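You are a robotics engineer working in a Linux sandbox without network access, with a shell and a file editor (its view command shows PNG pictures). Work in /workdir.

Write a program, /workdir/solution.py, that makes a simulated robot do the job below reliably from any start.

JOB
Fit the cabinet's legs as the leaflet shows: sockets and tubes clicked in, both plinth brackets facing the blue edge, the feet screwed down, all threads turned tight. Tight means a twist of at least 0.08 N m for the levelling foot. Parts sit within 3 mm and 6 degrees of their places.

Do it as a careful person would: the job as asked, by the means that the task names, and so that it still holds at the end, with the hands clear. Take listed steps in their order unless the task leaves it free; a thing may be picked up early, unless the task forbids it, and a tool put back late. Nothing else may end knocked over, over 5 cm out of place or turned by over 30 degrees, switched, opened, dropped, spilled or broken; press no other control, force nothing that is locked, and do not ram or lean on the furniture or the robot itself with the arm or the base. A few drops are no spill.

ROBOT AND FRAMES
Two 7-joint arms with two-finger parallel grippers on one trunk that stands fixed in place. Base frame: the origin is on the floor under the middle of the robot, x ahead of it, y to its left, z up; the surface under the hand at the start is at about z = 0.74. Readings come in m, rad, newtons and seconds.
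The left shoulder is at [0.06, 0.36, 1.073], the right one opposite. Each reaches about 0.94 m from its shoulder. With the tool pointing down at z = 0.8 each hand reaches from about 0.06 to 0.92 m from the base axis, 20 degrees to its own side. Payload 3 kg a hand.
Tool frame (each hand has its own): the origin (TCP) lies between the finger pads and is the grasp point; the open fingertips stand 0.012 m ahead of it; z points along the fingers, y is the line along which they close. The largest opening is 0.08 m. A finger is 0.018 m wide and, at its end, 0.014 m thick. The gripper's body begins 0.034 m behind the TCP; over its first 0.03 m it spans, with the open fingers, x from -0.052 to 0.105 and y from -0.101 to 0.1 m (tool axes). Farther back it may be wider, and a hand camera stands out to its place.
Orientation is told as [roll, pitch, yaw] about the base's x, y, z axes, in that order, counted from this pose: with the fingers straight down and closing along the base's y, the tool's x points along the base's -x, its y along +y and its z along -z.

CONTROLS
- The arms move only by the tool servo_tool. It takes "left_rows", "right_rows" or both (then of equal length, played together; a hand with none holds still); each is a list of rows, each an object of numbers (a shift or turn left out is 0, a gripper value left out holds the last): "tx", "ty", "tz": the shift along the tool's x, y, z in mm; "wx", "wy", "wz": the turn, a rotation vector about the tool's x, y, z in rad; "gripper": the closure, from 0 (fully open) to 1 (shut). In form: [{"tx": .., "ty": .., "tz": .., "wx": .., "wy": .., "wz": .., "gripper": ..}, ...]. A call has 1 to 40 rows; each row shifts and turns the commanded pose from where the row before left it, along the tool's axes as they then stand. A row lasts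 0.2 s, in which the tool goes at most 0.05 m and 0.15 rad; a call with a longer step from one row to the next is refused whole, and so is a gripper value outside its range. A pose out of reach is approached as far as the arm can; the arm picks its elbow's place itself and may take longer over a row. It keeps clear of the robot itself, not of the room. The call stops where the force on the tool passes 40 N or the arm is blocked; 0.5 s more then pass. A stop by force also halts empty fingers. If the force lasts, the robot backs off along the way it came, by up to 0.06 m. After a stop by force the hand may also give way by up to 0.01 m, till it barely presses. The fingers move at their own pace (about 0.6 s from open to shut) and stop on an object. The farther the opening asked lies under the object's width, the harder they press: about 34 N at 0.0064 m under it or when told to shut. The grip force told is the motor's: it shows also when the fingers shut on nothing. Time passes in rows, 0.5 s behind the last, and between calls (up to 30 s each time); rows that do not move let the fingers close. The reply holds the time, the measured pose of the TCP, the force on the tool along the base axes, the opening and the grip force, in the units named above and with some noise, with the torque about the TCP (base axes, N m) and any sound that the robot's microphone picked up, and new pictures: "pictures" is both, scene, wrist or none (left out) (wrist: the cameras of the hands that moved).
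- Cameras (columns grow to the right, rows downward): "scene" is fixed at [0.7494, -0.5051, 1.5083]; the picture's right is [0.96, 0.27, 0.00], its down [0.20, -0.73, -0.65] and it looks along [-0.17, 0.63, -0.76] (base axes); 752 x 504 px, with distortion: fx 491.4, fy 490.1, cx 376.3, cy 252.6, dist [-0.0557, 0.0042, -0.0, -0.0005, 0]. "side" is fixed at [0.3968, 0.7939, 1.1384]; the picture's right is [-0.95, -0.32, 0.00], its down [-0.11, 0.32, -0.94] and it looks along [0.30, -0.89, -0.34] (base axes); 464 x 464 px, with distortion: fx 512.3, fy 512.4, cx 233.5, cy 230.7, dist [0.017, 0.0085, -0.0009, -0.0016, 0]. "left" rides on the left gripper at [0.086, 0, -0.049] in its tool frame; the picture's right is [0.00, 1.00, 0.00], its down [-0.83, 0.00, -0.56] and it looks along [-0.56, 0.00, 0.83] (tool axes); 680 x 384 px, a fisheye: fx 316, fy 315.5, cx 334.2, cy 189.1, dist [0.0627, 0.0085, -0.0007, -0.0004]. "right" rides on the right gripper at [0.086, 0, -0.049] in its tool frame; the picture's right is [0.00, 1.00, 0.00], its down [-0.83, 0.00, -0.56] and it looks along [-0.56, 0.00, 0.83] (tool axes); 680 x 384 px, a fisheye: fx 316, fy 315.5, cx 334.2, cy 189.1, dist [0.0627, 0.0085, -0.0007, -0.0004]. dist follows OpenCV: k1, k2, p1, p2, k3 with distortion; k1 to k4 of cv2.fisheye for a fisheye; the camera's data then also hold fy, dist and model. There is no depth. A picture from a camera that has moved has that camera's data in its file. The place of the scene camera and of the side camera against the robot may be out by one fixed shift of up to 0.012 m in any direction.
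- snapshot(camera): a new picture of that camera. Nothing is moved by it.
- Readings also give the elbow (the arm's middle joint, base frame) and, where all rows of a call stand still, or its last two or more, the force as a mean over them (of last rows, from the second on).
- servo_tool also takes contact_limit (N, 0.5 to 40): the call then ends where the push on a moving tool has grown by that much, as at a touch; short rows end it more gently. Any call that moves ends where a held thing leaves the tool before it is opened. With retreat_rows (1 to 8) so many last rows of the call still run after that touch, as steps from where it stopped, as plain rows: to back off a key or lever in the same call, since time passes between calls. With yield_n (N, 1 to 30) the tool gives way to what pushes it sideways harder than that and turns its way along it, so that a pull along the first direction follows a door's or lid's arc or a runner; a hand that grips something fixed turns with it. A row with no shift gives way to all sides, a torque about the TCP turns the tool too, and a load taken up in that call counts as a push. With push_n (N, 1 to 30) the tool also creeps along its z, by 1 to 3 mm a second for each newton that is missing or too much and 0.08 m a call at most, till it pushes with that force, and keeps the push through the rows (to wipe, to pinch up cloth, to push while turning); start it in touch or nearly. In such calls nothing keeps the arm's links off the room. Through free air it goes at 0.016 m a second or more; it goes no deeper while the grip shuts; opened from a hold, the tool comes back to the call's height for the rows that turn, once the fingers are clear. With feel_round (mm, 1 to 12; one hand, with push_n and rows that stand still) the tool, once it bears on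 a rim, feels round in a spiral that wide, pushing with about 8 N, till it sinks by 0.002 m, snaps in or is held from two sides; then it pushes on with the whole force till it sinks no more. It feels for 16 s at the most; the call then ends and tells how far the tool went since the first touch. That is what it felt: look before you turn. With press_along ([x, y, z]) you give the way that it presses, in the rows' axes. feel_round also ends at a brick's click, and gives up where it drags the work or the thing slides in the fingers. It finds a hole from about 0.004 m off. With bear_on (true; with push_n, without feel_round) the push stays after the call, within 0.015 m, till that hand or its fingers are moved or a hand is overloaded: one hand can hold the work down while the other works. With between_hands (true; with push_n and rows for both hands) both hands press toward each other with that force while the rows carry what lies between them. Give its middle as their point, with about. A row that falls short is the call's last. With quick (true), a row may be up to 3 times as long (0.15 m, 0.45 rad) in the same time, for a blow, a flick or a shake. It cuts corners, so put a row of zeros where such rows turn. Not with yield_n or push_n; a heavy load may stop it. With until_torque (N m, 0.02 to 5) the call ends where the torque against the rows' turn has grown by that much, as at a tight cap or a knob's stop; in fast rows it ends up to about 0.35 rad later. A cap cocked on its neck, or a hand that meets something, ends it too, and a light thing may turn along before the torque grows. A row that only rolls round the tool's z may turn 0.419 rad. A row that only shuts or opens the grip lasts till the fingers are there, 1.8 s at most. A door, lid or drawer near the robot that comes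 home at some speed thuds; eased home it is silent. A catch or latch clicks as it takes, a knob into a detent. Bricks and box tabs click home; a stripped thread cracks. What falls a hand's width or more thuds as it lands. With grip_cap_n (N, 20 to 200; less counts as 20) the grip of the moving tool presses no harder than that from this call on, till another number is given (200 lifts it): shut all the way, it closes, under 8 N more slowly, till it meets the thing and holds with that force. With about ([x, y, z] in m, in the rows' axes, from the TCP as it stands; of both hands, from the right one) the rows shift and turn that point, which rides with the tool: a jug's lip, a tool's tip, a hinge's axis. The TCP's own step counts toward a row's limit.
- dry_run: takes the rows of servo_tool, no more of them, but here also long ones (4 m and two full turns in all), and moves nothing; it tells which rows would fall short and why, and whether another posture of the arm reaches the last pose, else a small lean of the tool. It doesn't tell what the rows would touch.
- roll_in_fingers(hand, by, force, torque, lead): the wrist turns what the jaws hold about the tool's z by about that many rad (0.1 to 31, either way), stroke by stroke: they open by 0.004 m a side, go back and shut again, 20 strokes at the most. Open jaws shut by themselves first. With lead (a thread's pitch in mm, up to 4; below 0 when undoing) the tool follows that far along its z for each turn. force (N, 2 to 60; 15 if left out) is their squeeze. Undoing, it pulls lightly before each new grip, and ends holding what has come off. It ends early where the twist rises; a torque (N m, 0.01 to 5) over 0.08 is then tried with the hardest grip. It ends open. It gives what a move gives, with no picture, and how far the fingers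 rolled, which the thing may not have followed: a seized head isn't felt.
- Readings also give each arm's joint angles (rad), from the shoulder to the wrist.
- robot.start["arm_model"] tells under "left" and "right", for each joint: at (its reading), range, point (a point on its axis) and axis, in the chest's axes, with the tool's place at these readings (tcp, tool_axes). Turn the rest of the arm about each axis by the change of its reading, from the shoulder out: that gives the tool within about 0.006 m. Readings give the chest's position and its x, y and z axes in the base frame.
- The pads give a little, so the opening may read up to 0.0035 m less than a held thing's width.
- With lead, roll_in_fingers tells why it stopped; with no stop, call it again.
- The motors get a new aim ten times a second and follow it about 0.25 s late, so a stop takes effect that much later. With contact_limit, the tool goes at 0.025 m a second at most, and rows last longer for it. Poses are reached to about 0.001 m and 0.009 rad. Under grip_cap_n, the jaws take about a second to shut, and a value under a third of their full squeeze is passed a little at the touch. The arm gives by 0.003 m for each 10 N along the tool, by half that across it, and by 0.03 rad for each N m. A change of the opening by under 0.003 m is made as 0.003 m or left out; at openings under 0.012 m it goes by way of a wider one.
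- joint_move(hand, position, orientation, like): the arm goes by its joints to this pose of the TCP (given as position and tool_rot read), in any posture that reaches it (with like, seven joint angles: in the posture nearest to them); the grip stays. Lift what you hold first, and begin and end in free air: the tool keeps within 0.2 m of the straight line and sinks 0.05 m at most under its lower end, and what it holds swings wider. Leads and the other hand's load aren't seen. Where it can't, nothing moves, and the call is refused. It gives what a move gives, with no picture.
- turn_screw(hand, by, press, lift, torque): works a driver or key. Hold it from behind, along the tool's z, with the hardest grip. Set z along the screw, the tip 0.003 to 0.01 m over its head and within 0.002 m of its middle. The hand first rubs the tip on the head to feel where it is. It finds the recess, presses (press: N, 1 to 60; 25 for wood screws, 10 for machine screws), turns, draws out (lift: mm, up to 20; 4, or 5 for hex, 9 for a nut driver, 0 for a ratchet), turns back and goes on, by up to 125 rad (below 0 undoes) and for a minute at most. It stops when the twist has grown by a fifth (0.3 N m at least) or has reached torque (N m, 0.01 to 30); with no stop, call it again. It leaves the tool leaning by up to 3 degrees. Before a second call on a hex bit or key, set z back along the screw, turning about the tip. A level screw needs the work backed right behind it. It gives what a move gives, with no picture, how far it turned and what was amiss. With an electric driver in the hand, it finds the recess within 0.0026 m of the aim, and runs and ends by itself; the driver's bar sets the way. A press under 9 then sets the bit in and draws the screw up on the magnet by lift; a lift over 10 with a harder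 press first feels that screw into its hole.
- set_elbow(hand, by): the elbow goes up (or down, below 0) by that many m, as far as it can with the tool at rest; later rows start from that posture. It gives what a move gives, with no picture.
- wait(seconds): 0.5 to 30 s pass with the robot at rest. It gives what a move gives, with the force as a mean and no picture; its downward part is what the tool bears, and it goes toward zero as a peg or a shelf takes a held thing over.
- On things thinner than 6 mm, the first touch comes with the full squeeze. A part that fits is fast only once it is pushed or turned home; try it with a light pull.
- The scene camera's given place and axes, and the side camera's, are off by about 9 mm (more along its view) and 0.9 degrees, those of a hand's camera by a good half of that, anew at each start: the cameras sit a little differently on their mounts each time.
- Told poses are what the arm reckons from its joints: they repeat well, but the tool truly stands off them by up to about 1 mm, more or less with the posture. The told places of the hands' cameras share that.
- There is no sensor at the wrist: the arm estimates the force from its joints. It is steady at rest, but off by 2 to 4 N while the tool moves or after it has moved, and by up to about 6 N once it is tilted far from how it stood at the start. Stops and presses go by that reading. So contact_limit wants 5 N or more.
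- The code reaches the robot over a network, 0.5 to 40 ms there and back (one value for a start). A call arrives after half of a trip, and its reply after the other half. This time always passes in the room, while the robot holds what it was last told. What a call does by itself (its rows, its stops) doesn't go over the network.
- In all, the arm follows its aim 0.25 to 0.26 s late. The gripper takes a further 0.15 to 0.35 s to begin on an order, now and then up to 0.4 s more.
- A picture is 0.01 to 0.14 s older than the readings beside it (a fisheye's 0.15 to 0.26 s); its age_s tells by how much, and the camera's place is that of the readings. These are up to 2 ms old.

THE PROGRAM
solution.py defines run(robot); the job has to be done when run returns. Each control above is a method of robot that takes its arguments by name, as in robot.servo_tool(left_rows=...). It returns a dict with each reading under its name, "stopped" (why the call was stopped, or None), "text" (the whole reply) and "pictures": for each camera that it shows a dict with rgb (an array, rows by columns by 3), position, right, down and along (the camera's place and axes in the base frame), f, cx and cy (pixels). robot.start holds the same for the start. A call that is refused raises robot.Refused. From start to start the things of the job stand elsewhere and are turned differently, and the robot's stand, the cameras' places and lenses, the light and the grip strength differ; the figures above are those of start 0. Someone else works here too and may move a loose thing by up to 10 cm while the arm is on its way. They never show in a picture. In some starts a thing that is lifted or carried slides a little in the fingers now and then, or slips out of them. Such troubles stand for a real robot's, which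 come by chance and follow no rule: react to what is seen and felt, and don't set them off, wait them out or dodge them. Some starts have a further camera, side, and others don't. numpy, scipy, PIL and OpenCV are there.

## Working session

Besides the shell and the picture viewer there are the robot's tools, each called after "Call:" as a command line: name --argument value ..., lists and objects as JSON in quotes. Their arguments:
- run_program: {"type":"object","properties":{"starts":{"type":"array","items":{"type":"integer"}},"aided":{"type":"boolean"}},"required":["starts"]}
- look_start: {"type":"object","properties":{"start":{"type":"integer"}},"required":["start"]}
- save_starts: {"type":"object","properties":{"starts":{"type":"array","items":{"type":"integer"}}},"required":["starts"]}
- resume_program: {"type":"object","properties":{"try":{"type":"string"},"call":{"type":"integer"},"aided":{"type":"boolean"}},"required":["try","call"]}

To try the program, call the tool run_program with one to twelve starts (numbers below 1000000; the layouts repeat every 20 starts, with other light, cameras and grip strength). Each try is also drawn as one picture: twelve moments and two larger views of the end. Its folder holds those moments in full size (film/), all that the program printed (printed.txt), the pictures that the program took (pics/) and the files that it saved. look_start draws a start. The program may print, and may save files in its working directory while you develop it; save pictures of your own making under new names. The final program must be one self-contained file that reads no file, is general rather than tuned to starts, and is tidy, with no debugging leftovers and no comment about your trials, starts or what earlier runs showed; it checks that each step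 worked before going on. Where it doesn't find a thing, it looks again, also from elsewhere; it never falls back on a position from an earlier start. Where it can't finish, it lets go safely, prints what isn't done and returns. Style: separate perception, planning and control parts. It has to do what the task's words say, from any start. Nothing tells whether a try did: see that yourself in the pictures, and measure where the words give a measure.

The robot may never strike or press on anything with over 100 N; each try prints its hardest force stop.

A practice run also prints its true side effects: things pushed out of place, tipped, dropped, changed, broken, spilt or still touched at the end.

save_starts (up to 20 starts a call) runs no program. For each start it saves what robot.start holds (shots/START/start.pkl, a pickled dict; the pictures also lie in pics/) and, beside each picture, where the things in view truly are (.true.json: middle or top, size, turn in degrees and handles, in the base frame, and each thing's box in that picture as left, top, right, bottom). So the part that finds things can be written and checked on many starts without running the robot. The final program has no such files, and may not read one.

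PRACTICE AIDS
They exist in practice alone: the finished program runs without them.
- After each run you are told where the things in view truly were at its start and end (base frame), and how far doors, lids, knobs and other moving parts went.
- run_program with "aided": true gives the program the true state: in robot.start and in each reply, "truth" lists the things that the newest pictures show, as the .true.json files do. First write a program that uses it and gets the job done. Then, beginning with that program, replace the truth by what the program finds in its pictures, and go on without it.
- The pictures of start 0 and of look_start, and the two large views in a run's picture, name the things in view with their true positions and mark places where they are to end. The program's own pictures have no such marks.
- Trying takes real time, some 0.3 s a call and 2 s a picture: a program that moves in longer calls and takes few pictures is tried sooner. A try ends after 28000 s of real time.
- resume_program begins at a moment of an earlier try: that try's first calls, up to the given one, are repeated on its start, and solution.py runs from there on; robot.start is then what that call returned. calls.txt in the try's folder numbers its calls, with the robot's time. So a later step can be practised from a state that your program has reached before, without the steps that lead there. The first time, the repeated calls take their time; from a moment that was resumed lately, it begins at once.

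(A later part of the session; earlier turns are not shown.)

```bash
cd /workdir; cat src/3_search.py; cat src/5_control.py
```

```text
# ---- searching for parts ----

def evidence(view, pale):
    """Per pixel, from 0 to 1, how much it looks like a dark part, or like a pale part's lit edge."""
    red, green, blue = np.moveaxis(cv2.GaussianBlur(view.rgb, (0, 0), 0.8), 2, 0)
    warmth = np.log((red + 0.03) / (blue + 0.03))
    middling = (green > 0.3) & (green < 0.85)
    warmth -= np.percentile(warmth[middling], 75) if middling.any() else 0.6
    if pale:
        rise = blue - cv2.erode(blue, np.ones((7, 7), np.uint8))
        return ramp(warmth, -0.17, -0.30) * ramp(green, 0.42, 0.55) * ramp(rise, 0.06, 0.16)
    limit = np.interp(green, (0.05, 0.1, 0.2, 0.3, 0.52, 0.62), (0.5, 0.15, -0.08, -0.25, -0.36, -0.9))
    return ramp(limit - warmth, -0.06, 0.06) * ramp(warmth, -1.0, -0.8)


class Volume:
    """A grid round a place: how well all views agree that each cell holds an unknown part."""
    CELL = 0.003

    def __init__(self, views, known, centre, pale):
        self.low = np.array([centre[0] - 0.25, centre[1] - 0.25, TABLE_TOP - 0.015])
        size = np.ceil(np.array([0.5, 0.5, 0.24]) / self.CELL).astype(int)
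        cells = self.low + self.CELL * np.moveaxis(np.indices(size), 0, -1).reshape(size[0], -1, 3)
        total, seen = np.full(cells.shape[:2], 0.2, np.float32), np.ones(cells.shape[:2], np.float32)
        for view in views:
            free = (~view.cover(known + [view.fingers], 2)).astype(np.float32)
            layers = np.dstack([evidence(view, pale).astype(np.float32) * free, free])
            looked = cv2.remap(layers, view.project(cells).astype(np.float32), None, cv2.INTER_LINEAR)
            total += looked[..., 0]
            seen += looked[..., 1]
        self.sharp = ((total / np.maximum(seen, 3.5)) ** 2).reshape(size)
        self.soft = ndimage.gaussian_filter(self.sharp, 0.004 / self.CELL)

    def at(self, points, sharp):
        index = np.round((points - self.low) / self.CELL).astype(int)
        flat = np.ravel_multi_index(np.moveaxis(index, -1, 0), self.sharp.shape, mode="clip")
        return (self.sharp if sharp else self.soft).ravel()[flat]

    def lumps(self, most):
        """Middles of part-sized lumps, the clearest first."""
        coarse, cell = self.soft[::2, ::2, ::2], 2 * self.CELL
        lump = ndimage.gaussian_filter(coarse, 0.010 / cell) - ndimage.gaussian_filter(coarse, 0.025 / cell)
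        lump[..., :4] = 0
        peaks = np.argwhere((lump == ndimage.maximum_filter(lump, 7)) & (lump > 0.01))
        return self.low + cell * peaks[np.argsort(-lump[tuple(peaks.T)])[:most]]


def probes(shape):
    """Points about the shape's middle where a volume should be full, and where it should be empty."""
    chance = np.random.default_rng(0)
    if shape.pale:
        full = np.vstack([points for solid in shape.solids for points, _ in solid.edges(Z, 0.004)])
        around = full + 0.008 * unit(chance.normal(size=full.shape))
    else:
        full = shape.skin[np.abs(shape.distance(shape.skin)) < 1e-4]
        full = full - 0.002 * unit(full * (1, 1, 0))
        around = np.vstack([full + 0.010 * unit(full * (1, 1, 0)), full + 0.008 * Z, full - 0.008 * Z])
    around = around[shape.distance(around) > 0.005]
    return [chance.permutation(points)[:count] - shape.length / 2 * Z for points, count in ((full, 110), (around, 60))]


def swarm(shape, volume, centre, axis, play):
    """The pose near a place, with its axis within play of the given one, that best fills the volume."""
    chance, (full, empty) = np.random.default_rng(1), probes(shape)
    count, kept = (2400, 60) if shape.pale else (600, 30)

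    def jolt(size):
        return turn(chance.normal(size=(count, 3)) * size)

    middles = centre + chance.uniform(-0.03, 0.03, (count, 3))
    turns = jolt(play) @ swing(Z, axis) @ turn(chance.uniform(-np.pi, np.pi, (count, 1)) * Z)
    for stage, stride in enumerate(0.009 * 0.72 ** np.arange(8)):
        arms = [points @ turns.transpose(0, 2, 1) for points in (full, empty)]
        filled, beside = (volume.at(middles[:, None] + arm, stage > 3) for arm in arms)
        heights = arms[0][..., 2] - arms[0][..., 2].min(1, keepdims=True)
        weights = (heights > 0.012) + 1e-3 if shape.pale else np.ones_like(heights)
        scores = (filled * weights).sum(1) / weights.sum(1) - 0.6 * beside.mean(1)
        scores[middles[:, 2] + arms[0][..., 2].min(1) < TABLE_TOP - 0.008] = -1
        order = np.argsort(-scores)[:kept]
        best = Pose(middles[order[0]], turns[order[0]]) @ Pose(-shape.length / 2 * Z), scores[order[0]]
        parents = np.resize(order, count)
        middles = middles[parents] + chance.normal(size=(count, 3)) * stride
        turns = jolt(stride * 40 * np.array([play > 0, play > 0, 1])) @ turns[parents]
    return best


def best_fit(fits):
    return max(fits, key=lambda fit: fit[1], default=(None, 0.0))


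def look_for(shape, volume, centre, views, others, fallen):
    """The best fit of a shape to a lump, standing or in any pose, with the share of outline borne out."""
    axes = [unit(np.array(v, float)) for v in product((-1, 0, 1), repeat=3) if sum(map(abs, v)) in (1, 3)]
    guesses = [swarm(shape, volume, centre, axis, 0.35 * fallen) for axis in (axes if fallen else [Z])]
    guesses.sort(key=lambda guess: -guess[1])
    spread = [0.01] * 3 + [0.2 * fallen] * 2 + [0.2]
    pose, support = best_fit(refine(Part(shape, pose), views, others, spread, windows=(8, 5, 3, 2))
                             for pose, score in guesses[:5] if score > 0.05)
    return Part(shape, pose), support


def find_in_hand(held, view, others):
    """The pose of a held part, which may have slid between the pads or swung about them."""
    tool = view.tool
    axes = swing(tool.axis, np.copysign(1, held.pose.axis @ tool.axis) * held.pose.axis) @ tool.R

    def tried(slide, swung, play, windows):
        guess = held.pose.turned(turn(swung * tool.R[:, 1]), tool.p).shifted(-slide * Z)
        return refine(held.at(guess), [view], others, (0.004, 0.0007, 0.004, 0.005, play, 0.1), axes, tool.p, windows)

    steady = tried(0, 0, 0.005, (4, 3, 2))
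    if steady[1] > 0.92:
        return steady
    slid = best_fit(tried(slide, swung, 0.08, (12, 6, 3, 2))
                    for slide, swung in product((0, 0.006, 0.012), (0, -0.15, 0.15, -0.35, 0.35)))
    return slid if slid[1] > steady[1] + 0.08 else steady


def find_on_leg(part, seat, views, others):
    """The pose of a part that stands on a leg, anywhere between its seat and the leg's mouth."""
    shape, axes = part.shape, swing(part.pose.axis, Z) @ part.pose.R

    def tried(rise, yaw):
        guess = part.at(Pose(seat + rise * Z, turn(yaw * Z) @ axes))
        return refine(guess, views, others, (0.002, 0.002, 0.004, 0, 0, 0.1), windows=(10, 5, 3, 2))

    fit = best_fit(tried(rise, 0) for rise in np.arange(0, shape.mouth - shape.seat, 0.006))
    return fit if shape.round or fit[1] > 0.8 else best_fit([fit] + [tried(0, yaw) for yaw in angles(20)])


def plausible(part, parts, furniture):
    """Whether a part could be there: close to something that carries it, and not inside anything."""
    gaps = {thing: thing.distance(part.points) + (0.004 if thing in furniture else -0.002)
            for thing in parts + furniture}
    carried = any(gap.min() < 0.03 for thing, gap in gaps.items() if thing.shape.name != "leaflet")
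    return carried and np.mean(np.min(list(gaps.values()), axis=0) < 0) < 0.4


def find_parts(views, known, furniture, wanted, places, fallen):
    """Parts near some places beyond the known ones, standing or also fallen; wanted counts the missing ones."""
    found = []

    def accepted(fits, least):
        parts = []
        for part, support in sorted(fits, key=lambda fit: -fit[1]):
            if (support > least and sum(other.shape is part.shape for other in parts) < wanted[part.shape]
                    and plausible(part, known + found + parts, furniture)):
                parts.append(part)
        return parts

    for pale in (False, True):
        shapes, fits = [shape for shape, count in wanted.items() if count > 0 and shape.pale == pale], []
        others = known + found + furniture
        for place in places if shapes else ():
            volume = Volume(views, known + found, place, pale)
            lumps = [lump for lump in volume.lumps(30) if all(thing.distance(lump) > -0.01 for thing in furniture)]
            for rank, lump in enumerate(lumps[:20]):
                sure = accepted(fits, 0.8)
                if len(sure) == sum(wanted[shape] for shape in shapes):
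                    break
                if any(part.distance(lump) < 0.01 or np.linalg.norm(part.middle - lump) < 0.02 for part in sure):
                    continue
                standing = [look_for(shape, volume, lump, views, others, False) for shape in shapes]
                fits += standing
                if fallen and (0 if rank < 4 else 0.55) <= best_fit(standing)[1] < 0.92:
                    lying = [look_for(shape, volume, lump, views, others, True) for shape in shapes]
                    fits += [(part, support - 0.05) for part, support in lying]
        found += accepted(fits, 0.52)
    return found


# ======================================================================================
# Control: one arm's moves, grips and pictures
# ======================================================================================

class Arm:
    """One arm. Its poses are the told ones plus an offset, which makes both arms agree."""

    def __init__(self, robot, side):
        self.robot, self.side = robot, side
        model = robot.start["arm_model"][side]
        joints = np.array(model["point"]) + robot.start["chest position"]
        self.shoulder = joints[0]
        self.upper, self.fore = np.linalg.norm(joints[3] - joints[0]), np.linalg.norm(joints[5] - joints[3])
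        self.span = self.upper + self.fore - 0.012
        self.crook = np.arccos(abs(unit(joints[5] - joints[3]) @ model["axis"][4]))
        self.first_joints = [float(angle) for angle in model["at"]]
        sense = -np.sign(np.dot(model["axis"][6], model["tool_axes"][2]))
        self.yaw_middle = sense * np.mean(model["range"][6])
        self.yaw_play = np.ptp(model["range"][6]) / 2 - 0.25
        self.offset = np.zeros(3)
        self.correction = Pose(np.zeros(3))
        self.clicks = 0  # of parts going home, less those of parts popping out
        self.holding = False
        self._read(robot.start)
        self.first_view = self._view(robot.start)
        self.camera = self.pose.inverse() @ self.first_view.told

    def _read(self, reply):
        turned = Rotation.from_euler("xyz", reply[f"{self.side}_tool_rot"]).as_matrix()
        self.pose = Pose(np.array(reply[f"{self.side}_position"]) + self.offset, turned @ DOWN)
        self.gap = reply[f"{self.side}_finger_gap"]
        self.joints = reply[f"{self.side}_joint angles"]
        heard = str(reply.get("heard"))
        self.clicks += heard.count("snap") + heard.count("click") - heard.count("pop")
        return reply

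    def _view(self, reply):
        picture = dict(reply["pictures"][self.side])
        picture["position"] = np.array(picture["position"]) + self.offset
        return View(picture, self.pose, self.gap, self.correction)

    def set_offset(self, offset):
        self.pose = self.pose.shifted(offset - self.offset)
        self.offset = offset

    # ---- what the arm can do ----

    def bearing(self, point):
        return heading(point - self.shoulder)

    def facing(self, point):
        """The pose with the fingers straight down at a point and the camera toward the shoulder."""
        return Pose(point, turn(self.bearing(point) * Z) @ DOWN)

    def yaw(self, tool):
        """The hand's turn about the vertical, counted on through the last joint's range."""
        middle = self.bearing(tool.p) + self.yaw_middle
        return middle + wrap(heading((swing(tool.axis, -Z) @ tool.R @ DOWN)[:, 0]) - middle)

    def may_reach(self, tool):
        """Whether the arm takes this pose with its elbow up and its wrist bent the usual way."""
        out = wrist(tool, self.shoulder) - self.shoulder
        length = np.linalg.norm(out)
        if not 0.25 < length < self.span:
            return False
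        slope = (np.arcsin(out[2] / length) - self.crook
                 - np.arccos((self.fore ** 2 + length ** 2 - self.upper ** 2) / (2 * self.fore * length)))
        under = np.sin(slope) * unit(out * (1, 1, 0)) - np.cos(slope) * Z
        return tool.axis @ under > 0.08 and abs(self.yaw(tool) - self.bearing(tool.p) - self.yaw_middle) < self.yaw_play

    def strain(self, tool):
        """A small cost for a hand that is turned far or stretched far."""
        stretch = np.linalg.norm(wrist(tool, self.shoulder) - self.shoulder) / self.span
        return 0.05 * (self.yaw(tool) - self.bearing(tool.p)) ** 2 + 0.3 * stretch ** 8

    def between(self, start, end, step=0.04, twist=0.14):
        """Poses from start to end, turning the way round that the last joint allows."""
        yaws = self.yaw(start), self.yaw(end)
        leans = [Rotation.from_matrix(swing(-Z, pose.axis)).as_rotvec() for pose in (start, end)]
        angle = abs(yaws[1] - yaws[0]) + np.linalg.norm(leans[1] - leans[0])
        count = int(np.ceil(max(np.linalg.norm(end.p - start.p) / step, angle / twist, 1)))
        return [Pose((1 - s) * start.p + s * end.p,
                     turn((1 - s) * leans[0] + s * leans[1]) @ turn(((1 - s) * yaws[0] + s * yaws[1]) * Z) @ DOWN)
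                for s in np.linspace(0, 1, count + 1)]

    def _rows(self, stretches, step, twist=0.14):
        """Rows through each stretch of poses, with a rest after each so that no corner is cut."""
        rows, last = [], self.pose
        for stretch in stretches:
            for goal in stretch:
                for pose in self.between(last, goal, step * 1.001, twist * 1.02)[1:]:
                    change = last.inverse() @ pose
                    values = np.r_[change.p * 1000, Rotation.from_matrix(change.R).as_rotvec()]
                    if np.abs(values).max() > 1e-6:
                        rows.append(dict(zip(("tx", "ty", "tz", "wx", "wy", "wz"), map(float, values))))
                    last = pose
            if rows and rows[-1]:
                rows.append({})
        return rows or [{}]

    def reaches(self, poses):
        """Ask the robot whether it gets through these poses."""
        rows = self._rows([poses], 0.5, 1.0)
        try:
            return "every row is in reach" in self.robot.dry_run(**{f"{self.side}_rows": rows})["text"]
        except self.robot.Refused:
            return False

    # ---- moving ----

    def _call(self, control, **arguments):
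        try:
            reply = self._read(control(**arguments))
        except self.robot.Refused as refusal:
            raise Setback(f"a move was refused: {refusal}") from refusal
        if "left the tool" in str(reply["stopped"]):
            self.holding = False
            raise Setback("the part slipped out of the fingers")
        return reply

    def _servo(self, rows, **options):
        return self._call(self.robot.servo_tool, **{f"{self.side}_rows": rows}, **options)

    def travel(self, stretches, step=0.04, gap=None, look=False):
        """Move through free air; with look, come to rest and give the camera's view.

        The fingers go to the gap once the first of several stretches has taken them clear.
        """
        rows = self._rows(stretches, step) + [{}] * look
        if gap is not None:
            clear = len(self._rows(stretches[:-1][:1], step)) - 1
            rows[clear] = dict(rows[clear], gripper=1 - gap / WIDEST)
        for first in range(0, len(rows), 40):
            last = first + 40 >= len(rows)
            reply = self._servo(rows[first:first + 40], **({"pictures": "wrist"} if look and last else {}))
            if reply["stopped"]:
                raise Setback(f"the {self.side} arm was stopped on its way")
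        miss = stretches[-1][-1].inverse() @ self.pose
        if np.linalg.norm(miss.p) > 0.012 or Rotation.from_matrix(miss.R).magnitude() > 0.08:
            raise Setback(f"the {self.side} arm fell short of its goal")
        return self._view(reply) if look else None

    def unwind(self, goal):
        """Go to a pose by the joints, into the posture nearest to the first one."""
        orientation = Rotation.from_matrix(goal.R @ DOWN).as_euler("xyz")
        self._call(self.robot.joint_move, hand=self.side, position=(goal.p - self.offset).tolist(),
                   orientation=orientation.tolist(), like=self.first_joints)

    def go(self, goal, step=0.04, **options):
        return self.travel([[goal]], step, **options)

    def settle_at(self, goal, step=0.015):
        """Go to a pose and take out what is left of the error."""
        self.go(goal, step)
        for _ in range(2):
            if apart(self.pose.p, goal.p) > 0.0006:
                self.go(goal)

    def creep(self, goal, limit=8, step=0.005):
        """Go slowly, ending at a touch; tells whether the way was free."""
        rows = self._rows([[goal]], step)
        return not any(self._servo(rows[first:first + 40], contact_limit=limit)["stopped"]
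                       for first in range(0, len(rows), 40))

    def set_gap(self, gap):
        self._servo([{"gripper": 1 - gap / WIDEST}])
        self.holding = False

    def close_on(self, grasp):
        self._servo([{"gripper": 1.0}])
        self.check_hold(grasp)

    def check_hold(self, grasp):
        self.holding = max(grasp.least - 0.007, 0.0015) < self.gap < grasp.width + 0.005
        if not self.holding:
            raise Setback(f"the fingers stand {self.gap * 1000:.0f} mm apart instead of {grasp.least * 1000:.0f} mm")

    def _down(self):
        return [float(v) for v in self.pose.R.T @ -Z]

    def feel_in(self):
        """Lower the held part lightly, feeling round for the opening if it lands on the rim."""
        self._servo([{}] * 3, push_n=8, feel_round=4, press_along=self._down())

    def push(self, force):
        """Press straight down; gives the height that the TCP got to.

        It eases off slowly, since a sudden release lets the part spring out again.
        """
        if force <= 30:
            self._servo([{}] * 10, push_n=force, yield_n=3)
        else:
            self.creep(self.pose.shifted(-0.04 * Z), force)
        height = self.pose.p[2]
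        self._servo(self._rows([[self.pose.shifted(0.026 * Z)]], 0.001))
        return height

    def screw(self, angle, torque):
        """Roll the foot in the fingers; tells whether it ended at that torque."""
        reply = self._call(self.robot.roll_in_fingers, hand=self.side, by=angle, force=15, torque=torque,
                           lead=THREAD_PITCH_MM)
        return "rose to the torque" in reply["text"]
```

```bash
cd /workdir; cat src/4_planning.py
```

```text
# ======================================================================================
# Planning: what stands where, how to grip it, where to take it and by which way
# ======================================================================================

MOST_LEAN = np.radians(62)   # of the hand from straight down
MOST_SKEW = np.radians(47)   # the same while it leads a part into a leg
MOST_REGRIPS = 3
MOST_PLANS = 12              # of one kind to put to the robot
MARGINS = (0.012, 0.004)     # room for the hand: wished for, and the least
BACK_OFF = 0.06              # from where a grip is approached, and a part is held over its place


@dataclass(eq=False)
class Leg:
    name: str
    base: np.ndarray         # middle of its hole at the panel's top
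    needs: list              # the shapes that it gets, in order
    fitted: list = field(default_factory=list)
    threaded: bool = False   # whether its foot is known to have taken the thread


class Scene:
    """What is known of the panel, the parts and the things round them."""

    def __init__(self, panel):
        self.panel = panel
        self.legs = [Leg(f"leg {i + 1}", panel(hole), [s for s in KIT if s is not BRACKET or hole[0] > 0])
                     for i, hole in enumerate(HOLES)]
        self.loose = []
        self.furniture = []
        self.furnish()

    def furnish(self):
        """Model what carries the kit from where its parts stand, and keep off the leaflet behind it."""
        def block(half, top, pose, name="wood"):
            return Part(Shape(name, (Box((-half[0], half[0]), (-half[1], half[1]), (top - 0.12, top)),)), pose)

        spots = [self.panel.local(part.pose.p)[:2] for part in self.loose]
        low = np.min([-PANEL_HALF - 0.03] + [spot - 0.045 for spot in spots], axis=0)
        high = np.max([PANEL_HALF + 0.03] + [spot + 0.045 for spot in spots], axis=0)
        slope = turn(-1.15 * Y)
        behind = self.panel.p + 0.17 * X - 2 * PANEL_THICKNESS * Z + slope @ (0.2 * X)
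        self.furniture = [block((2, 2), 0, Pose(TABLE_TOP * Z)),
                          block((high - low) / 2, -PANEL_THICKNESS, self.panel @ Pose(np.r_[(low + high) / 2, 0])),
                          block(PANEL_HALF + 0.018, -0.006, self.panel),
                          block(PANEL_HALF, 0, self.panel, "panel"),
                          block((0.2, 0.34), 0, Pose(behind, slope), "leaflet")]
        stands = {SOCKET: (0.045, 0.012), FOOT: (0.045, 0.022), TUBE: (0.008, 0.016)}
        for part in self.loose:
            if part.shape in stands and part.upright:
                half, top = stands[part.shape]
                self.furniture.append(block((half, half), top, Pose(part.pose.p, self.panel.R)))

    def place(self, shape, leg, height=None):
        """The pose of a shape on a leg's axis: as fitted, or at this height over the panel."""
        return Pose(leg.base + (shape.seat if height is None else height) * Z, self.panel.R)

    def stack(self, leg):
        return [Part(shape, self.place(shape, leg)) for shape in leg.fitted]

    def parts(self, without=None):
        fitted = [part for leg in self.legs for part in self.stack(leg)]
        return [part for part in self.loose + fitted if not part.same(without)]

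    def obstacles(self, without=None):
        return self.parts(without) + self.furniture

    def missing(self):
        there = [part.shape for part in self.parts()]
        return {shape: count - there.count(shape) for shape, count in KIT.items()}

    def entered(self, shape, leg):
        """The loose part of this shape that already stands in its place on the leg, if any."""
        for part in self.loose:
            if (part.shape is shape and part.pose.tilt < 0.2 and apart(part.pose.p, leg.base) < 0.005
                    and part.pose.p[2] < leg.base[2] + shape.mouth - 0.0015):
                return part
        return None

    def free(self, shape):
        taken = [self.entered(shape, leg) for leg in self.legs if shape in leg.needs and shape not in leg.fitted]
        return [part for part in self.loose if part.shape is shape and part not in taken]


# ---- room for the hand ----

def lean(tool):
    return np.pi - tool.tilt


def backed(tool, by):
    return tool.shifted(-by * tool.axis)


def wrist(tool, shoulder):
    """About where the arm's wrist joint is when the tool stands so."""
    inward = (shoulder - tool.p) * (1, 1, 0)
    return tool.p - 0.207 * tool.axis + 0.088 * unit(inward - (inward @ tool.axis) * tool.axis)


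@lru_cache(maxsize=None)
def hand_points(gap_mm):
    """Points on the hand, and a factor on their distances: the fingers may pass closer."""
    tips = np.vstack([box.skin(0.007) for box in fingers(gap_mm / 1000)])
    palm = np.vstack([box.skin(0.016) for box in PALM])
    return np.vstack([tips, palm]), np.r_[np.full(len(tips), 3.0), np.ones(len(palm))]


@lru_cache(maxsize=256)
def bounds(shape, pose, margin):
    corners = pose(shape.corners)
    return corners.min(0) - margin, corners.max(0) + margin


def hand_clears(tool, gap, obstacles, margin, load=None):
    """Whether the hand, and a load given in its frame, keep this far from the obstacles."""
    points, factors = hand_points(round(gap * 1000))
    if load is not None:
        points, factors = np.vstack([points, load.points]), np.r_[factors, np.ones(len(load.shape.skin))]
    points = tool(points)
    for obstacle in obstacles:
        low, high = bounds(obstacle.shape, obstacle.pose, margin)
        near = np.flatnonzero(points[:, 2] < high[2])
        near = near[((points[near] > low) & (points[near] < high)).all(1)]
        if len(near) and (obstacle.distance(points[near]) * factors[near]).min() <= margin:
            return False
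    return True


def clears(arm, tool, gap, obstacles, margin, load=None):
    """The same for hand, load and wrist."""
    joint = wrist(tool, arm.shoulder)
    tall = (o for o in obstacles if bounds(o.shape, o.pose, margin)[1][2] > joint[2] - WRIST_RADIUS)
    return (hand_clears(tool, gap, obstacles, margin, load)
            and all(obstacle.distance(joint) > WRIST_RADIUS + margin for obstacle in tall))


def accessible(arm, tool, gap, obstacles, margin):
    """Whether the arm can come to this pose, and leave it, along the fingers or from above."""
    ways = ((0, 0), (1, 0), (0.33, 0), (0.67, 0), (0, 0.5), (1, 0.5))
    poses = (backed(tool, back * BACK_OFF).shifted(up * BACK_OFF * Z) for back, up in ways)
    return (all(clears(arm, pose, gap, obstacles, margin) for pose in poses)
            and arm.may_reach(tool) and arm.may_reach(backed(tool, BACK_OFF)))


def route(arm, goal, gap, obstacles, load=None):
    """Stretches of poses that lead up, across no higher than need be, and down to the goal.

    An empty hand rises once; a load stays low and rises in steps as things come in its way.
    """
    stretches, start = [], arm.pose
    for level in np.arange(min(start.p[2], goal.p[2]), TABLE_TOP + 0.5, 0.015):
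        across = arm.between(start.at_height(max(level, start.p[2])),
                             goal.at_height(level if load else max(level, goal.p[2])))
        free = list(takewhile(lambda pose: clears(arm, pose, gap, obstacles, 0.018, load), across))
        if len(free) == len(across):
            return stretches + [free[:1], free, [goal]]
        if load and len(free) > 2:
            stretches, start = stretches + [free[:1], free], free[-1]
    raise Setback("no free way for the hand")


# ---- grips ----

@dataclass(frozen=True, eq=False)
class Grasp:
    """A way for the hand to sit on a kind of part."""
    hold: Pose       # of the tool, in the part's frame
    least: float     # opening once the part has turned square to the pads
    width: float     # opening at the first touch
    cost: float

    @property
    def opening(self):
        return min(WIDEST, self.width + 0.022)


@dataclass(eq=False)
class Grip:
    """A grasp by one arm on one part."""
    arm: "Arm"
    grasp: Grasp
    part: Part
    guise: Pose      # the part's pose as this grip counts it
    hold: Pose       # the grasp's at first, then as it is found to be
    cost: float

    @property
    def tool(self):
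        return self.guise @ self.hold

    def fits(self, obstacles, margin):
        return accessible(self.arm, self.tool, self.grasp.opening, obstacles, margin)


@dataclass
class Plan:
    grip: Grip
    goal: Pose = None    # of the part
    stops: tuple = ()    # poses that the tool has to reach after the grip
    enters: bool = False  # whether the goal is in a leg

    @property
    def arm(self):
        return self.grip.arm

    @property
    def poses(self):
        return [backed(self.grip.tool, BACK_OFF), self.grip.tool, *self.stops]


@lru_cache(maxsize=None)
def grasps(shape):
    """The grasps in which only the pads touch a shape."""
    found, part = [], Part(shape, Pose(0 * Z))
    for spot in shape.holds:
        for roll, skew, twist in np.radians(list(product(spot.rolls, spot.skews, spot.twists))):
            axes = turn(roll * Z) @ turn(skew * Y) @ DOWN @ turn(twist * Z)
            aslant = abs(wrap(4 * twist)) / 4
            width = (spot.width + FINGER_WIDTH * np.sin(aslant)) / np.cos(aslant)
            grasp = Grasp(Pose(np.array(spot.point) - spot.depth * axes[:, 2], axes), spot.width, width,
                          spot.cost + skew ** 2 + 0.5 * (abs(skew) > 0.01) + aslant)
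            if all(hand_clears(grasp.hold, gap, [part], 0.001) for gap in (width + 0.003, grasp.opening)):
                found.append(grasp)
    return found


def guises(part, step):
    """The poses that a part may as well be said to have, spun about its axis in steps of so many degrees."""
    if not part.shape.round:
        return [part.pose]
    ends = [part.pose] + [part.pose @ Pose(part.shape.length * Z, turn(np.pi * X))] * part.shape.ends_alike
    return [Pose(end.p, R) for end in ends
            for R in turn(heading(end.axis) * Z) @ turn(end.tilt * Y) @ turn(angles(step)[:, None] * Z)]


def grips(part, ways, step=15):
    """The grips on a part that these ways (arm, grasp) give, with a cost for being askew or awkward."""
    found, poses = [], guises(part, step)
    ups = np.array([pose.R[2] for pose in poses])
    for arm, grasp in ways:
        slopes = ups @ grasp.hold.R
        for k in np.flatnonzero((-slopes[:, 2] >= np.cos(MOST_LEAN)) & (np.abs(slopes[:, 1]) < 0.55)):
            tool = poses[k] @ grasp.hold
            if arm.may_reach(tool):
                cost = grasp.cost + lean(tool) ** 2 + 2 * abs(slopes[k, 1]) + arm.strain(tool)
                found.append(Grip(arm, grasp, part, poses[k], grasp.hold, cost))
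    return found


def cheapest(options):
    return sorted(options, key=lambda option: option.cost)


def working_plans(scene, arms, part):
    """Grips along the axis of a part that stands on a leg."""
    ways = [(arm, grasp) for arm in arms for grasp in grasps(part.shape) if lean(grasp.hold) < 0.01]
    options, obstacles = grips(part, ways), scene.obstacles(part)
    for grip in options:
        arm = grip.arm
        grip.cost += apart(arm.pose.p, part.pose.p) + 0.2 * abs(arm.yaw(grip.tool) - arm.yaw(arm.pose))
    return (Plan(grip) for margin, grip in product(MARGINS, cheapest(options)) if grip.fits(obstacles, margin))


# ---- taking a part to its leg ----

def entries(scene, arm, grasp, part, leg, margin):
    """The poses in which an arm with this grasp can lead a part into the leg, each with the tool's stops."""
    shape, own = part.shape, scene.stack(leg)
    others = [other for other in scene.obstacles(part) if apart(other.pose.p, leg.base) > 1e-6]
    height, fitted = shape.mouth - shape.entry - 0.003, part.at(scene.place(shape, leg)).points
    if any(other.distance(fitted).min() < 0.002 for other in scene.loose if other is not part):
        return
    for angle in angles(15) if shape.round else [0.0]:
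        goal = scene.place(shape, leg, height) @ Pose(0 * Z, turn(angle * Z))
        tool = goal @ grasp.hold
        over = tool.shifted((shape.mouth + BACK_OFF - height) * Z)
        deepest = tool.shifted(-min(0.02, height - shape.seat) * Z)
        if (lean(tool) <= MOST_SKEW and arm.may_reach(over) and hand_clears(tool, grasp.width, own, 0.002)
                and accessible(arm, deepest, grasp.opening, others, margin)):
            yield goal, (over, deepest)


def fitting_plans(scene, arms, parts, leg):
    """Grips on some parts that also suit leading them into the leg, the best first."""
    options = [grip for part in parts
               for grip in grips(part, product(arms, (g for g in grasps(part.shape) if lean(g.hold) <= MOST_SKEW)))]
    for grip in options:
        grip.cost += 0.5 * apart(grip.part.pose.p, leg.base)
    ways_in = lru_cache(maxsize=None)(lambda *how: list(entries(scene, *how)))
    for margin, grip in product(MARGINS, cheapest(options)):
        arm, part = grip.arm, grip.part
        ends = ways_in(arm, grip.grasp, part, leg, margin)
        if ends and grip.fits(scene.obstacles(part), margin):
            goal, stops = min(ends, key=lambda end: arm.strain(end[1][1])
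                              + 0.05 * abs(arm.yaw(end[1][1]) - arm.yaw(grip.tool)))
            yield Plan(grip, goal, stops, enters=True)


def lowest_release(scene, grip, axes, leg):
    """How low over the panel a held part gets before the hand meets the leg."""
    shape = grip.part.shape
    heights = np.arange(shape.mouth - shape.entry, shape.seat, -0.001)
    free = [hand_clears(Pose(leg.base + height * Z, axes) @ grip.hold, grip.grasp.width, scene.stack(leg), 0.002)
            for height in heights]
    return heights[max(0, (free + [False]).index(False) - 1)]


def next_leg(scene, arms, shape, legs):
    """The leg to go on with: one whose part is already in, else the one with the least choice."""
    def choice(leg):
        able = [arm for arm in arms if arm.may_reach(arm.facing(leg.base + 0.1 * Z))]
        return sum(arm.may_reach(arm.facing(part.middle)) for arm in able for part in scene.free(shape))

    return min(legs, key=lambda leg: (scene.entered(shape, leg) is None, choice(leg), leg.base[1]))


# ---- setting a part down to take it anew ----

def flat_spots(scene, obstacles):
    """Points on the board that have a level, empty top all round them."""
    eye = scene.panel.p + 1000 * Z
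    disc = np.array([v for v in product(*[np.arange(-0.048, 0.05, 0.008)] * 2, [0]) if np.linalg.norm(v) < 0.05])
    grid = np.array(list(product(np.arange(-0.12, 0.13, 0.04), np.arange(-0.32, 0.33, 0.04), [0])))
    spots = []
    for point in scene.panel(grid[np.argsort(np.linalg.norm(grid, axis=1))]):
        tops = eye[2] - np.min([obstacle.cast(eye, unit(point + disc - eye)) for obstacle in obstacles], axis=0)
        if np.ptp(tops) < 0.002 and tops[0] > TABLE_TOP + 0.01 and all(apart(point, s) > 0.05 for s in spots):
            spots.append(np.r_[point[:2], tops.mean()])
    return spots


def resting_places(scene, part):
    """Places to set a part down: each is the part at rest, then as it may also be let go."""
    shape, obstacles, places = part.shape, scene.obstacles(part), []
    for spot, rest, yaw in product(flat_spots(scene, obstacles), shape.rests, turn(angles(30)[:, None] * Z)):
        poses = [Pose(spot, yaw @ axes) @ Pose(-shape.length / 2 * Z) for axes in rest]
        place = [part.at(pose.shifted((spot[2] - pose(shape.skin)[:, 2].min()) * Z)) for pose in poses]
        if all(other.distance(place[0].points).min() > 0.015 for other in scene.parts(part)):
            places.append(place)
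    return places


def setting_down_plans(scene, arms, part, leg):
    """Moves after which a part can be taken for the leg, at once or after as few more as may be.

    The search goes backward from the grasps that suit the leg: to the places where those can
    be taken, to the grasps that can leave a part there, and so on.
    """
    obstacles, margin = scene.obstacles(part), np.mean(MARGINS)
    ways = list(product(arms, grasps(part.shape)))
    starts = {}
    for least, grip in product(MARGINS, cheapest(grips(part, ways))):
        if (grip.arm, grip.grasp) not in starts and grip.fits(obstacles, least):
            starts[grip.arm, grip.grasp] = grip
    places = {place[0]: place for place in resting_places(scene, part)} if starts else {}

    def releases(place, by):
        return cheapest(grip for pose in place for grip in grips(pose, by, 90))

    useful = [way for way in ways if any(entries(scene, *way, part, leg, margin))]
    for _ in range(MOST_REGRIPS):
        reached = []
        for grip in releases(list(places), useful):
            if grip.part in places and grip.fits(obstacles, margin):
                reached.append(places.pop(grip.part))
                for end in releases(reached[-1], starts):
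                    if end.fits(obstacles, margin):
                        yield Plan(starts[end.arm, end.grasp], end.guise, (end.tool.shifted(0.04 * Z), end.tool))
                        break
        ways, useful = [way for way in ways if way not in useful], []
        for place in reached:
            for end in releases(place, [way for way in ways if way not in useful]):
                if (end.arm, end.grasp) not in useful and end.fits(obstacles, margin):
                    useful.append((end.arm, end.grasp))


def bringing_plans(scene, arms, shape, leg):
    """Moves toward getting a part into the leg. Fallen parts come first, as they may lie in the way."""
    for upright in (False, True):
        parts = [part for part in scene.free(shape) if part.upright == upright]
        yield from islice(fitting_plans(scene, arms, parts, leg), MOST_PLANS)
        for part in parts:
            yield from islice(setting_down_plans(scene, arms, part, leg), MOST_PLANS)


# ---- turning a bracket that sits on its leg ----

LEVER = 0.018    # from the middle of the plate to where it is pushed
RUN_UP = 0.018


@dataclass
class Nudge:
    arm: "Arm"
    gap: float
    tool: Pose       # with a fingertip at the plate once the bracket has turned
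    along: np.ndarray
    cost: float

    @property
    def poses(self):
        start = self.tool.shifted(-RUN_UP * self.along)
        return [backed(start, BACK_OFF), start, self.tool]


def nudges(scene, arms, part, by):
    """Ways to turn a bracket by an angle, pushing back one end of its plate with a fingertip's corner."""
    goal, beyond = (part.at(part.pose.turned(turn(angle * Z), part.pose.p)) for angle in (by, by + 0.15 * np.sign(by)))
    plate, along = BRACKET.solids[-1], -goal.pose.R[:, 0]
    spot = goal.pose(np.array([plate.high[0], np.sign(by) * LEVER, 0.6 * plate.high[2]]))
    options, obstacles = [], scene.obstacles(part)
    for gap, leaning, toward, roll in product((0.0, WIDEST), np.radians((15, 30, 45, 55)), angles(15), angles(30)):
        axes = turn(toward * Z) @ turn(leaning * Y) @ turn(roll * Z) @ DOWN
        corners = np.array(list(product((-0.009, 0.009), (-gap / 2 - 0.014, gap / 2 + 0.014), (0.012,)))) @ axes.T
        tool = Pose(spot - corners[np.argmax(corners @ along)], axes)
        options += [Nudge(arm, gap, tool, along, leaning ** 2 + arm.strain(tool)) for arm in arms if arm.may_reach(tool)]
    for margin, nudge in product(MARGINS, cheapest(options)):
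        arm, gap, tool = nudge.arm, nudge.gap, nudge.tool
        if (hand_clears(tool.shifted(-0.002 * along), gap, [goal, beyond], 0.001)
                and clears(arm, tool.shifted(0.002 * along), gap, obstacles, margin)
                and accessible(arm, nudge.poses[1], gap, obstacles + [part], margin)):
            yield nudge
```

```bash
cd /workdir; cat src/6_job.py
```

```text
# ======================================================================================
# The job
# ======================================================================================

PATIENCE = 20                                                     # moves for one part on one leg
ROUND_VIEWS = ((0.0, 0.1), (0.0, 0.8), (1.2, 0.6), (-1.2, 0.6))   # (turn, slant) of the line of sight
BRACKET_VIEWS = ((0.0, 0.6), (0.7, 0.6), (-0.7, 0.6))
SURE = 0.45                                                       # share of an outline that confirms a part
SQUARE = np.radians(3.5)                                          # how far a bracket may be turned


class Job:
    def __init__(self, robot):
        self.arms = [Arm(robot, "left"), Arm(robot, "right")]
        self.scene = None
        self.working = self.arms[0]
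        self.upset = False     # whether a setback has still to be recovered from
        self.clicks_due = 0
        self.doubts = []

    # ---- getting about ----

    def obstacles(self):
        return self.scene.obstacles() if self.scene else []

    def park(self, arm):
        rest = Pose(arm.shoulder + (0.38, 0.12 * np.sign(arm.shoulder[1]), 0.0), DOWN)
        if np.linalg.norm(arm.pose.p - rest.p) < 0.02:
            return
        self.working = arm
        try:
            arm.travel(route(arm, rest, WIDEST, self.obstacles()), gap=WIDEST)
        except Setback:
            if arm.pose.p[2] < rest.p[2] - 0.07:
                raise
            arm.unwind(rest)

    def make_way(self, arm):
        for other in self.arms:
            if other is not arm:
                self.park(other)
        self.working = arm

    def choose(self, plans, purpose):
        """The first of the plans whose poses the robot says that it reaches."""
        for plan in islice(plans, 4 * MOST_PLANS):
            self.make_way(plan.arm)
            if plan.arm.reaches(plan.poses):
                return plan
        raise Impasse(f"no way to {purpose}")

    def move(self, arm, goal, gap=WIDEST, load=None, look=True):
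        """Take the hand to a pose, with the other arm out of the way."""
        self.make_way(arm)
        way = route(arm, goal, max(gap, arm.gap), self.obstacles(), load)
        return arm.travel(way, gap=None if load else gap, look=look)

    # ---- looking ----

    def look_round(self, point, sights=ROUND_VIEWS, distance=0.32, arm=None):
        """Views of a point from those of the given directions that an arm can take."""
        arm = arm or min(self.arms, key=lambda a: apart(a.shoulder, point) - 0.1 * (a is self.working))
        self.make_way(arm)
        views = []
        for swerve, slant in sights:
            about = turn((0.5 * arm.bearing(point) + swerve) * Z)
            axes = about @ turn((0.47 - slant) * Y) @ DOWN
            eye = point + distance * about @ (-np.sin(slant), 0, np.cos(slant))
            tool = Pose(eye - axes @ arm.camera.p, axes)
            if arm.may_reach(tool) and clears(arm, tool, WIDEST, self.obstacles(), 0.025) and arm.reaches([tool]):
                views.append(self.move(arm, tool))
        return views

    def locate_panel(self):
        for arm in self.arms:
            panel = find_panel(arm.first_view)
            if panel:
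                return panel
        for x, y, arm in product((0.62, 0.45, 0.75), (0.05, 0.25, 0.45), self.arms):
            point = np.array([x, y * np.sign(arm.shoulder[1]), TABLE_TOP])
            for view in self.look_round(point, ((0.0, 0.4),), 0.42, arm):
                panel = find_panel(view)
                if panel:
                    return panel
        raise Impasse("the panel was not found")

    def survey(self):
        """Find the panel, calibrate both hand cameras on its holes, and find the parts."""
        panel, views, sides = self.locate_panel(), [], []
        for arm in self.arms:
            side = np.sign(arm.shoulder[1]) * Y
            own = self.look_round(panel.p + 0.05 * side, ROUND_VIEWS + ((0.0, 0.45),), 0.36, arm)
            own += self.look_round(panel.p + 0.25 * side, ROUND_VIEWS, 0.34, arm)
            arm.correction, seen = calibrate(own, panel)
            if self.scene is None:
                panel, self.scene = seen, Scene(seen)
            arm.set_offset(panel.p - seen.p)
            for view in own:
                view.shift(arm.offset)
            views += own
            sides.append(panel.p + 0.25 * side)
        self.search(views, sides, fallen=False)
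        self.scene.furnish()
        if any(self.scene.missing().values()):
            self.take_stock(panel.p)
            self.scene.furnish()

    def search(self, views, places, fallen):
        scene = self.scene
        scene.loose += find_parts(views, scene.parts(), scene.furniture, scene.missing(), places, fallen)

    def take_stock(self, place):
        """Look round a place, then farther afield, until all loose parts are accounted for."""
        scene, views = self.scene, []
        farther = [scene.panel.p + (x, y, 0) for x, y in product((0, 0.15, -0.15), (0, -0.25, 0.25, -0.45, 0.45))]
        stations = [np.r_[place[:2], scene.panel.p[2]]]
        stations += sorted((s for s in farther if apart(s, place) > 0.1), key=lambda s: apart(s, place))
        for station in stations:
            views = views[-8:] + self.look_round(station)
            self.recheck(views, station)
            self.search(views, [station], fallen=True)
            if not any(scene.missing().values()):
                return

    def recheck(self, views, station):
        """Forget the loose parts near a station that are no longer where they were."""
        for part in [p for p in self.scene.loose if apart(p.middle, station) < 0.2]:
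            showing = [view for view in views if view.shows(view.project(part.middle), 25)]
            if len(showing) >= 2:
                spread = [0.003] * 3 + [0.05 * (not part.upright)] * 2 + [0.05]
                part.pose, support = refine(part, showing, self.scene.obstacles(part), spread)
                if support < SURE:
                    self.scene.loose.remove(part)

    def sight_part(self, part, view):
        """Correct a loose part's pose from a close view."""
        fallen = not part.upright
        spread = (0.004, 0.004, 0.0005 * fallen, 0.02 * fallen, 0.02 * fallen, 0.1)
        pose, support = refine(part, [view], self.scene.obstacles(part), spread, windows=(10, 5, 3, 2))
        if support < SURE:
            raise Setback(f"the {part.shape.name} is not where it was")
        part.pose = pose

    def sight_leg(self, leg, view, held):
        """Correct a leg's place if a close view shows its hole or what stands in it."""
        stack = [part for part in self.scene.stack(leg) if part.shape.round]
        mark = stack[-1] if stack else Part(HOLE, Pose(leg.base))
        pose, support = refine(mark, [view], self.scene.parts(mark) + [held], (0.004, 0.004, 0, 0, 0, 0),
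                               windows=(10, 5, 3, 2))
        if support > SURE:
            leg.base = leg.base + pose.p - mark.pose.p

    def sight_hold(self, grip, view):
        """Correct the hold if the view shows that the part has slid in the fingers."""
        tool = view.tool
        held = grip.part.at(tool @ grip.hold.inverse())
        pose, support = find_in_hand(held, view, self.obstacles())
        slid = np.linalg.norm(pose(held.shape.skin) - held.points, axis=1).max()
        if support > SURE and (slid > 0.002 or not held.shape.round):
            grip.hold = pose.inverse() @ tool
        return grip.part.at(tool @ grip.hold.inverse())

    def sight_entered(self, part, leg, views):
        """Find how a part stands on its leg; gives its height over its seat."""
        seat = self.scene.place(part.shape, leg).p
        pose, support = find_on_leg(part, seat, views, self.scene.obstacles(part))
        if support < SURE:
            raise Setback(f"the {part.shape.name} is not seen on {leg.name}")
        part.pose = pose
        return pose.p[2] - seat[2]

    # ---- handling ----

    def approach(self, grip):
        """Bring the open fingers round the part, after a last close look at it."""
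        arm, part = grip.arm, grip.part
        part.pose = grip.guise
        self.sight_part(part, self.move(arm, backed(grip.tool, BACK_OFF), grip.grasp.opening))
        grip.guise = part.pose
        arm.settle_at(backed(grip.tool, BACK_OFF - 0.015))
        if not arm.creep(grip.tool):
            raise Setback(f"the fingers met something on their way to the {part.shape.name}")

    def pick(self, grip):
        self.approach(grip)
        grip.arm.close_on(grip.grasp)
        grip.hold = grip.part.pose.inverse() @ grip.arm.pose
        self.scene.loose.remove(grip.part)

    def carry(self, grip, goal):
        """Take the held part to a pose and give the view from there."""
        view = self.move(grip.arm, goal @ grip.hold, grip.grasp.width, grip.part.at(grip.hold.inverse()))
        grip.arm.check_hold(grip.grasp)
        return view

    def let_go(self, grip, look):
        arm = grip.arm
        grip.part.pose = arm.pose @ grip.hold.inverse()
        arm.set_gap(grip.grasp.opening)
        return arm.go(backed(arm.pose, BACK_OFF), 0.02, look=look)

    def set_down(self, grip, goal):
        self.sight_hold(grip, self.carry(grip, goal.shifted(0.04 * Z)))
        grip.arm.creep((goal @ grip.hold).shifted(-0.003 * Z), 6)
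        self.let_go(grip, look=False)
        self.take_stock(goal.p)

    def lead_in(self, grip, axes, leg):
        """Lead the held part into its place on the leg, far enough for it to stay there."""
        arm, shape = grip.arm, grip.part.shape
        for _ in range(4):
            view = self.carry(grip, Pose(leg.base + (shape.mouth + BACK_OFF) * Z, axes))
            held = self.sight_hold(grip, view)
            if shape.round:
                axes = swing(held.pose.axis, Z) @ held.pose.R
            self.sight_leg(leg, view, held)
            over = Pose(leg.base + (shape.mouth + 0.004) * Z, axes) @ grip.hold
            arm.settle_at(over)
            if shape.round or not arm.creep(over.shifted(-(shape.entry + 0.007) * Z), 5, 0.0015):
                arm.feel_in()
            if (arm.pose @ grip.hold.inverse()).p[2] < leg.base[2] + shape.mouth - shape.entry:
                if not shape.round:
                    self.run_down(grip, axes, leg)
                self.scene.loose.append(grip.part)
                self.sight_entered(grip.part, leg, [self.let_go(grip, look=True)])
                return
            arm.go(arm.pose.shifted(0.02 * Z), 0.005)
        raise Setback(f"the {shape.name} did not go in")

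    def run_down(self, grip, axes, leg):
        """Take the held bracket down the tube as far as the hand gets, and turn it to face the right way."""
        arm = grip.arm
        low = leg.base[2] + lowest_release(self.scene, grip, axes, leg)
        arm.creep(arm.pose.shifted((low - (arm.pose @ grip.hold.inverse()).p[2]) * Z))
        held = self.sight_hold(grip, arm.go(arm.pose, look=True))
        error = wrap(heading(held.pose.R[:, 0]) - heading(axes[:, 0]))
        if abs(error) > np.radians(1):
            arm.creep(arm.pose.turned(turn(-error * Z), held.pose.p), 12)

    def bring(self, shape, leg):
        """Put a part into the leg, or where that can't be done at once, make one easier to take."""
        scene = self.scene
        try:
            plan = self.choose(bringing_plans(scene, self.arms, shape, leg), f"take a {shape.name}")
        except Impasse:
            scene.loose = [part for part in scene.loose if part not in scene.free(shape)]
            raise
        grip = plan.grip
        self.pick(grip)
        try:
            if plan.enters:
                self.lead_in(grip, plan.goal.R, leg)
            else:
                self.set_down(grip, plan.goal)
        except Setback as setback:
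            if not grip.arm.holding:
                raise
            print(f"The {shape.name} goes back: {setback}")
            self.set_down(grip, grip.guise)

    # ---- making fast ----

    @property
    def clicks_owed(self):
        return self.clicks_due - sum(arm.clicks for arm in self.arms)

    def click_in(self, part, leg):
        """Press on the part's rim with the fingertips until it sits and no click is owed."""
        shape, rim = part.shape, part.shape.solids[-1]
        grip = self.choose(working_plans(self.scene, self.arms, part), f"press the {shape.name}").grip
        arm, gap = grip.arm, rim.radius + rim.bore - 0.011
        home = Pose(self.scene.place(shape, leg).p + (shape.length + 0.012) * Z, grip.tool.R)
        proud = part.pose.p[2] - leg.base[2] - shape.seat
        self.move(arm, home.shifted((proud + 0.02) * Z), gap, look=False)
        for force in (30, 40, 30, 40):
            arm.settle_at(home.shifted((proud + 0.004) * Z))
            if arm.push(force) - home.p[2] < 0.004 and self.clicks_owed <= 0:
                return
        view = arm.go(home.shifted((proud + 0.05) * Z), 0.015, gap=grip.grasp.opening, look=True)
        if self.sight_entered(part, leg, [view]) > 0.003:
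            raise Impasse(f"the {shape.name} does not go home")

    def square(self, part, leg):
        """See that the bracket lies on the collar with its plate to the blue edge; else nudge it there."""
        def measure():
            height = self.sight_entered(part, leg, self.look_round(part.middle, BRACKET_VIEWS, 0.25))
            return height, wrap(heading(self.scene.panel.R[:, 0]) - heading(part.pose.R[:, 0]))

        depths = {-1: -0.001, 1: -0.001}  # how far past the planned end the push goes, for each way round
        proud, error = measure()
        for _ in range(8):
            if abs(error) < SQUARE and proud < 0.003:
                return
            side = 1 if error > 0 else -1
            by = side * (min(abs(error), 0.44) if abs(error) >= SQUARE else 0.2)
            self.nudge(self.choose(nudges(self.scene, self.arms, part, by), "turn the bracket"), depths[side])
            expected, (proud, error) = error - by, measure()
            depths[side] += np.clip(side * wrap(error - expected) * LEVER, -0.002, 0.002)
        raise Impasse("the bracket does not lie square")

    def nudge(self, plan, depth):
        arm, (outside, start, end) = plan.arm, plan.poses
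        self.move(arm, outside, plan.gap, look=False)
        if not arm.creep(start):
            raise Setback("the fingers met something on their way to the bracket")
        arm.settle_at(start)
        arm.creep(end.shifted(depth * plan.along), 8, 0.002)
        arm.travel([[start], [outside]], 0.01)

    def screw_down(self, part, leg):
        """Turn the foot until the thread is tight, and try the twist once more."""
        grip = self.choose(working_plans(self.scene, self.arms, part), "turn the foot").grip
        arm, proud = grip.arm, part.pose.p[2] - leg.base[2] - FOOT.seat
        self.approach(grip)
        if not leg.threaded and proud < THREAD_LENGTH / 2:
            # It has slid past the start of the thread: set it on anew.
            arm.close_on(grip.grasp)
            arm.creep(arm.pose.shifted((THREAD_LENGTH + 0.004 - proud) * Z))
            arm.feel_in()
        leg.threaded = True
        turns = 2 * np.pi * THREAD_LENGTH * 1000 / THREAD_PITCH_MM
        tight = (arm.screw(turns + 12, 0.15) or arm.screw(turns, 0.15)) and arm.screw(1, 0.3)
        arm.set_gap(WIDEST)
        proud = self.sight_entered(part, leg, [arm.go(backed(arm.pose, BACK_OFF), 0.02, look=True)])
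        if not tight or abs(proud) > 0.003:
            leg.threaded = tight
            raise Impasse("the foot is not down and tight")

    # ---- the steps ----

    def release(self, arm):
        """Open the fingers, with what they hold set down first, and draw them back."""
        if arm.holding:
            arm.creep(arm.pose.at_height(TABLE_TOP + 0.015), 6)
        arm.set_gap(min(WIDEST, max(arm.gap, 0.03) + 0.015))
        arm.creep(backed(arm.pose, 0.04), 15)

    def persist(self, what, step):
        """Repeat a step, taking stock after each setback, until it tells that it is done or patience runs out."""
        patience = PATIENCE
        while patience > 0:
            patience -= 1
            try:
                if self.upset:
                    place = self.working.pose.p
                    self.release(self.working)
                    self.take_stock(place)
                    self.upset = False
                if step():
                    return True
            except Setback as setback:
                print(f"{what}: {setback}")
                self.upset = True
                patience -= 6 * isinstance(setback, Impasse)
        return False

    def advance(self, shape, leg):
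        """The next move for one part on one leg; tells whether that part is done."""
        part = self.scene.entered(shape, leg)
        if part is None:
            self.bring(shape, leg)
            return False
        {SOCKET: self.click_in, TUBE: self.click_in, BRACKET: self.square, FOOT: self.screw_down}[shape](part, leg)
        self.scene.loose.remove(part)
        leg.fitted.append(shape)
        return True

    def secure(self):
        """Press the legs together again, the nearest first, while a click is owed."""
        for leg in sorted(self.scene.legs, key=lambda leg: apart(leg.base, self.working.pose.p)):
            stack = [part for part in self.scene.stack(leg) if part.shape.round]
            if stack and self.clicks_owed > 0:
                self.click_in(stack[-1], leg)
        return True

    def fit(self, shape, leg):
        what = f"{shape.name} on {leg.name}"
        self.clicks_due += (shape in (SOCKET, TUBE)) - self.clicks_owed
        if self.persist(what, lambda: self.advance(shape, leg)):
            self.persist(what, self.secure)
            if self.clicks_owed > 0:
                self.doubts.append(f"a click at the {what}")

    def inspect(self, leg):
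        """See once more to a leg's bracket, which turns freely, and to what may have popped out meanwhile."""
        self.square(Part(BRACKET, self.scene.place(BRACKET, leg)), leg)
        return self.secure()

    def assemble(self):
        self.survey()
        for shape, _ in product(KIT, range(2)):
            legs = [leg for leg in self.scene.legs if leg.needs[len(leg.fitted):][:1] == [shape]]
            while legs:
                leg = next_leg(self.scene, self.arms, shape, legs)
                legs.remove(leg)
                self.fit(shape, leg)
        self.clicks_due -= self.clicks_owed
        for leg in self.scene.legs:
            if BRACKET in leg.fitted and not self.persist(f"bracket on {leg.name}", lambda: self.inspect(leg)):
                self.doubts.append(f"squaring the bracket on {leg.name}")

    def leave(self):
        """Put down what is still held, take both hands clear and say what is left undone."""
        for arm in sorted(self.arms, key=lambda arm: arm is not self.working):
            try:
                if self.upset and arm is self.working:
                    self.release(arm)
                self.park(arm)
            except Setback as setback:
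                print(f"The {arm.side} hand could not be taken clear: {setback}")
        undone = ["all of it"] if self.scene is None else self.doubts + [
            f"{shape.name} on {leg.name}" for leg in self.scene.legs for shape in leg.needs[len(leg.fitted):]]
        print("Not done: " + ", ".join(undone) if undone else "All four legs are fitted.")


def run(robot):
    job = Job(robot)
    try:
        job.assemble()
    except Setback as setback:
        print(f"Stopped: {setback}")
    job.leave()
```

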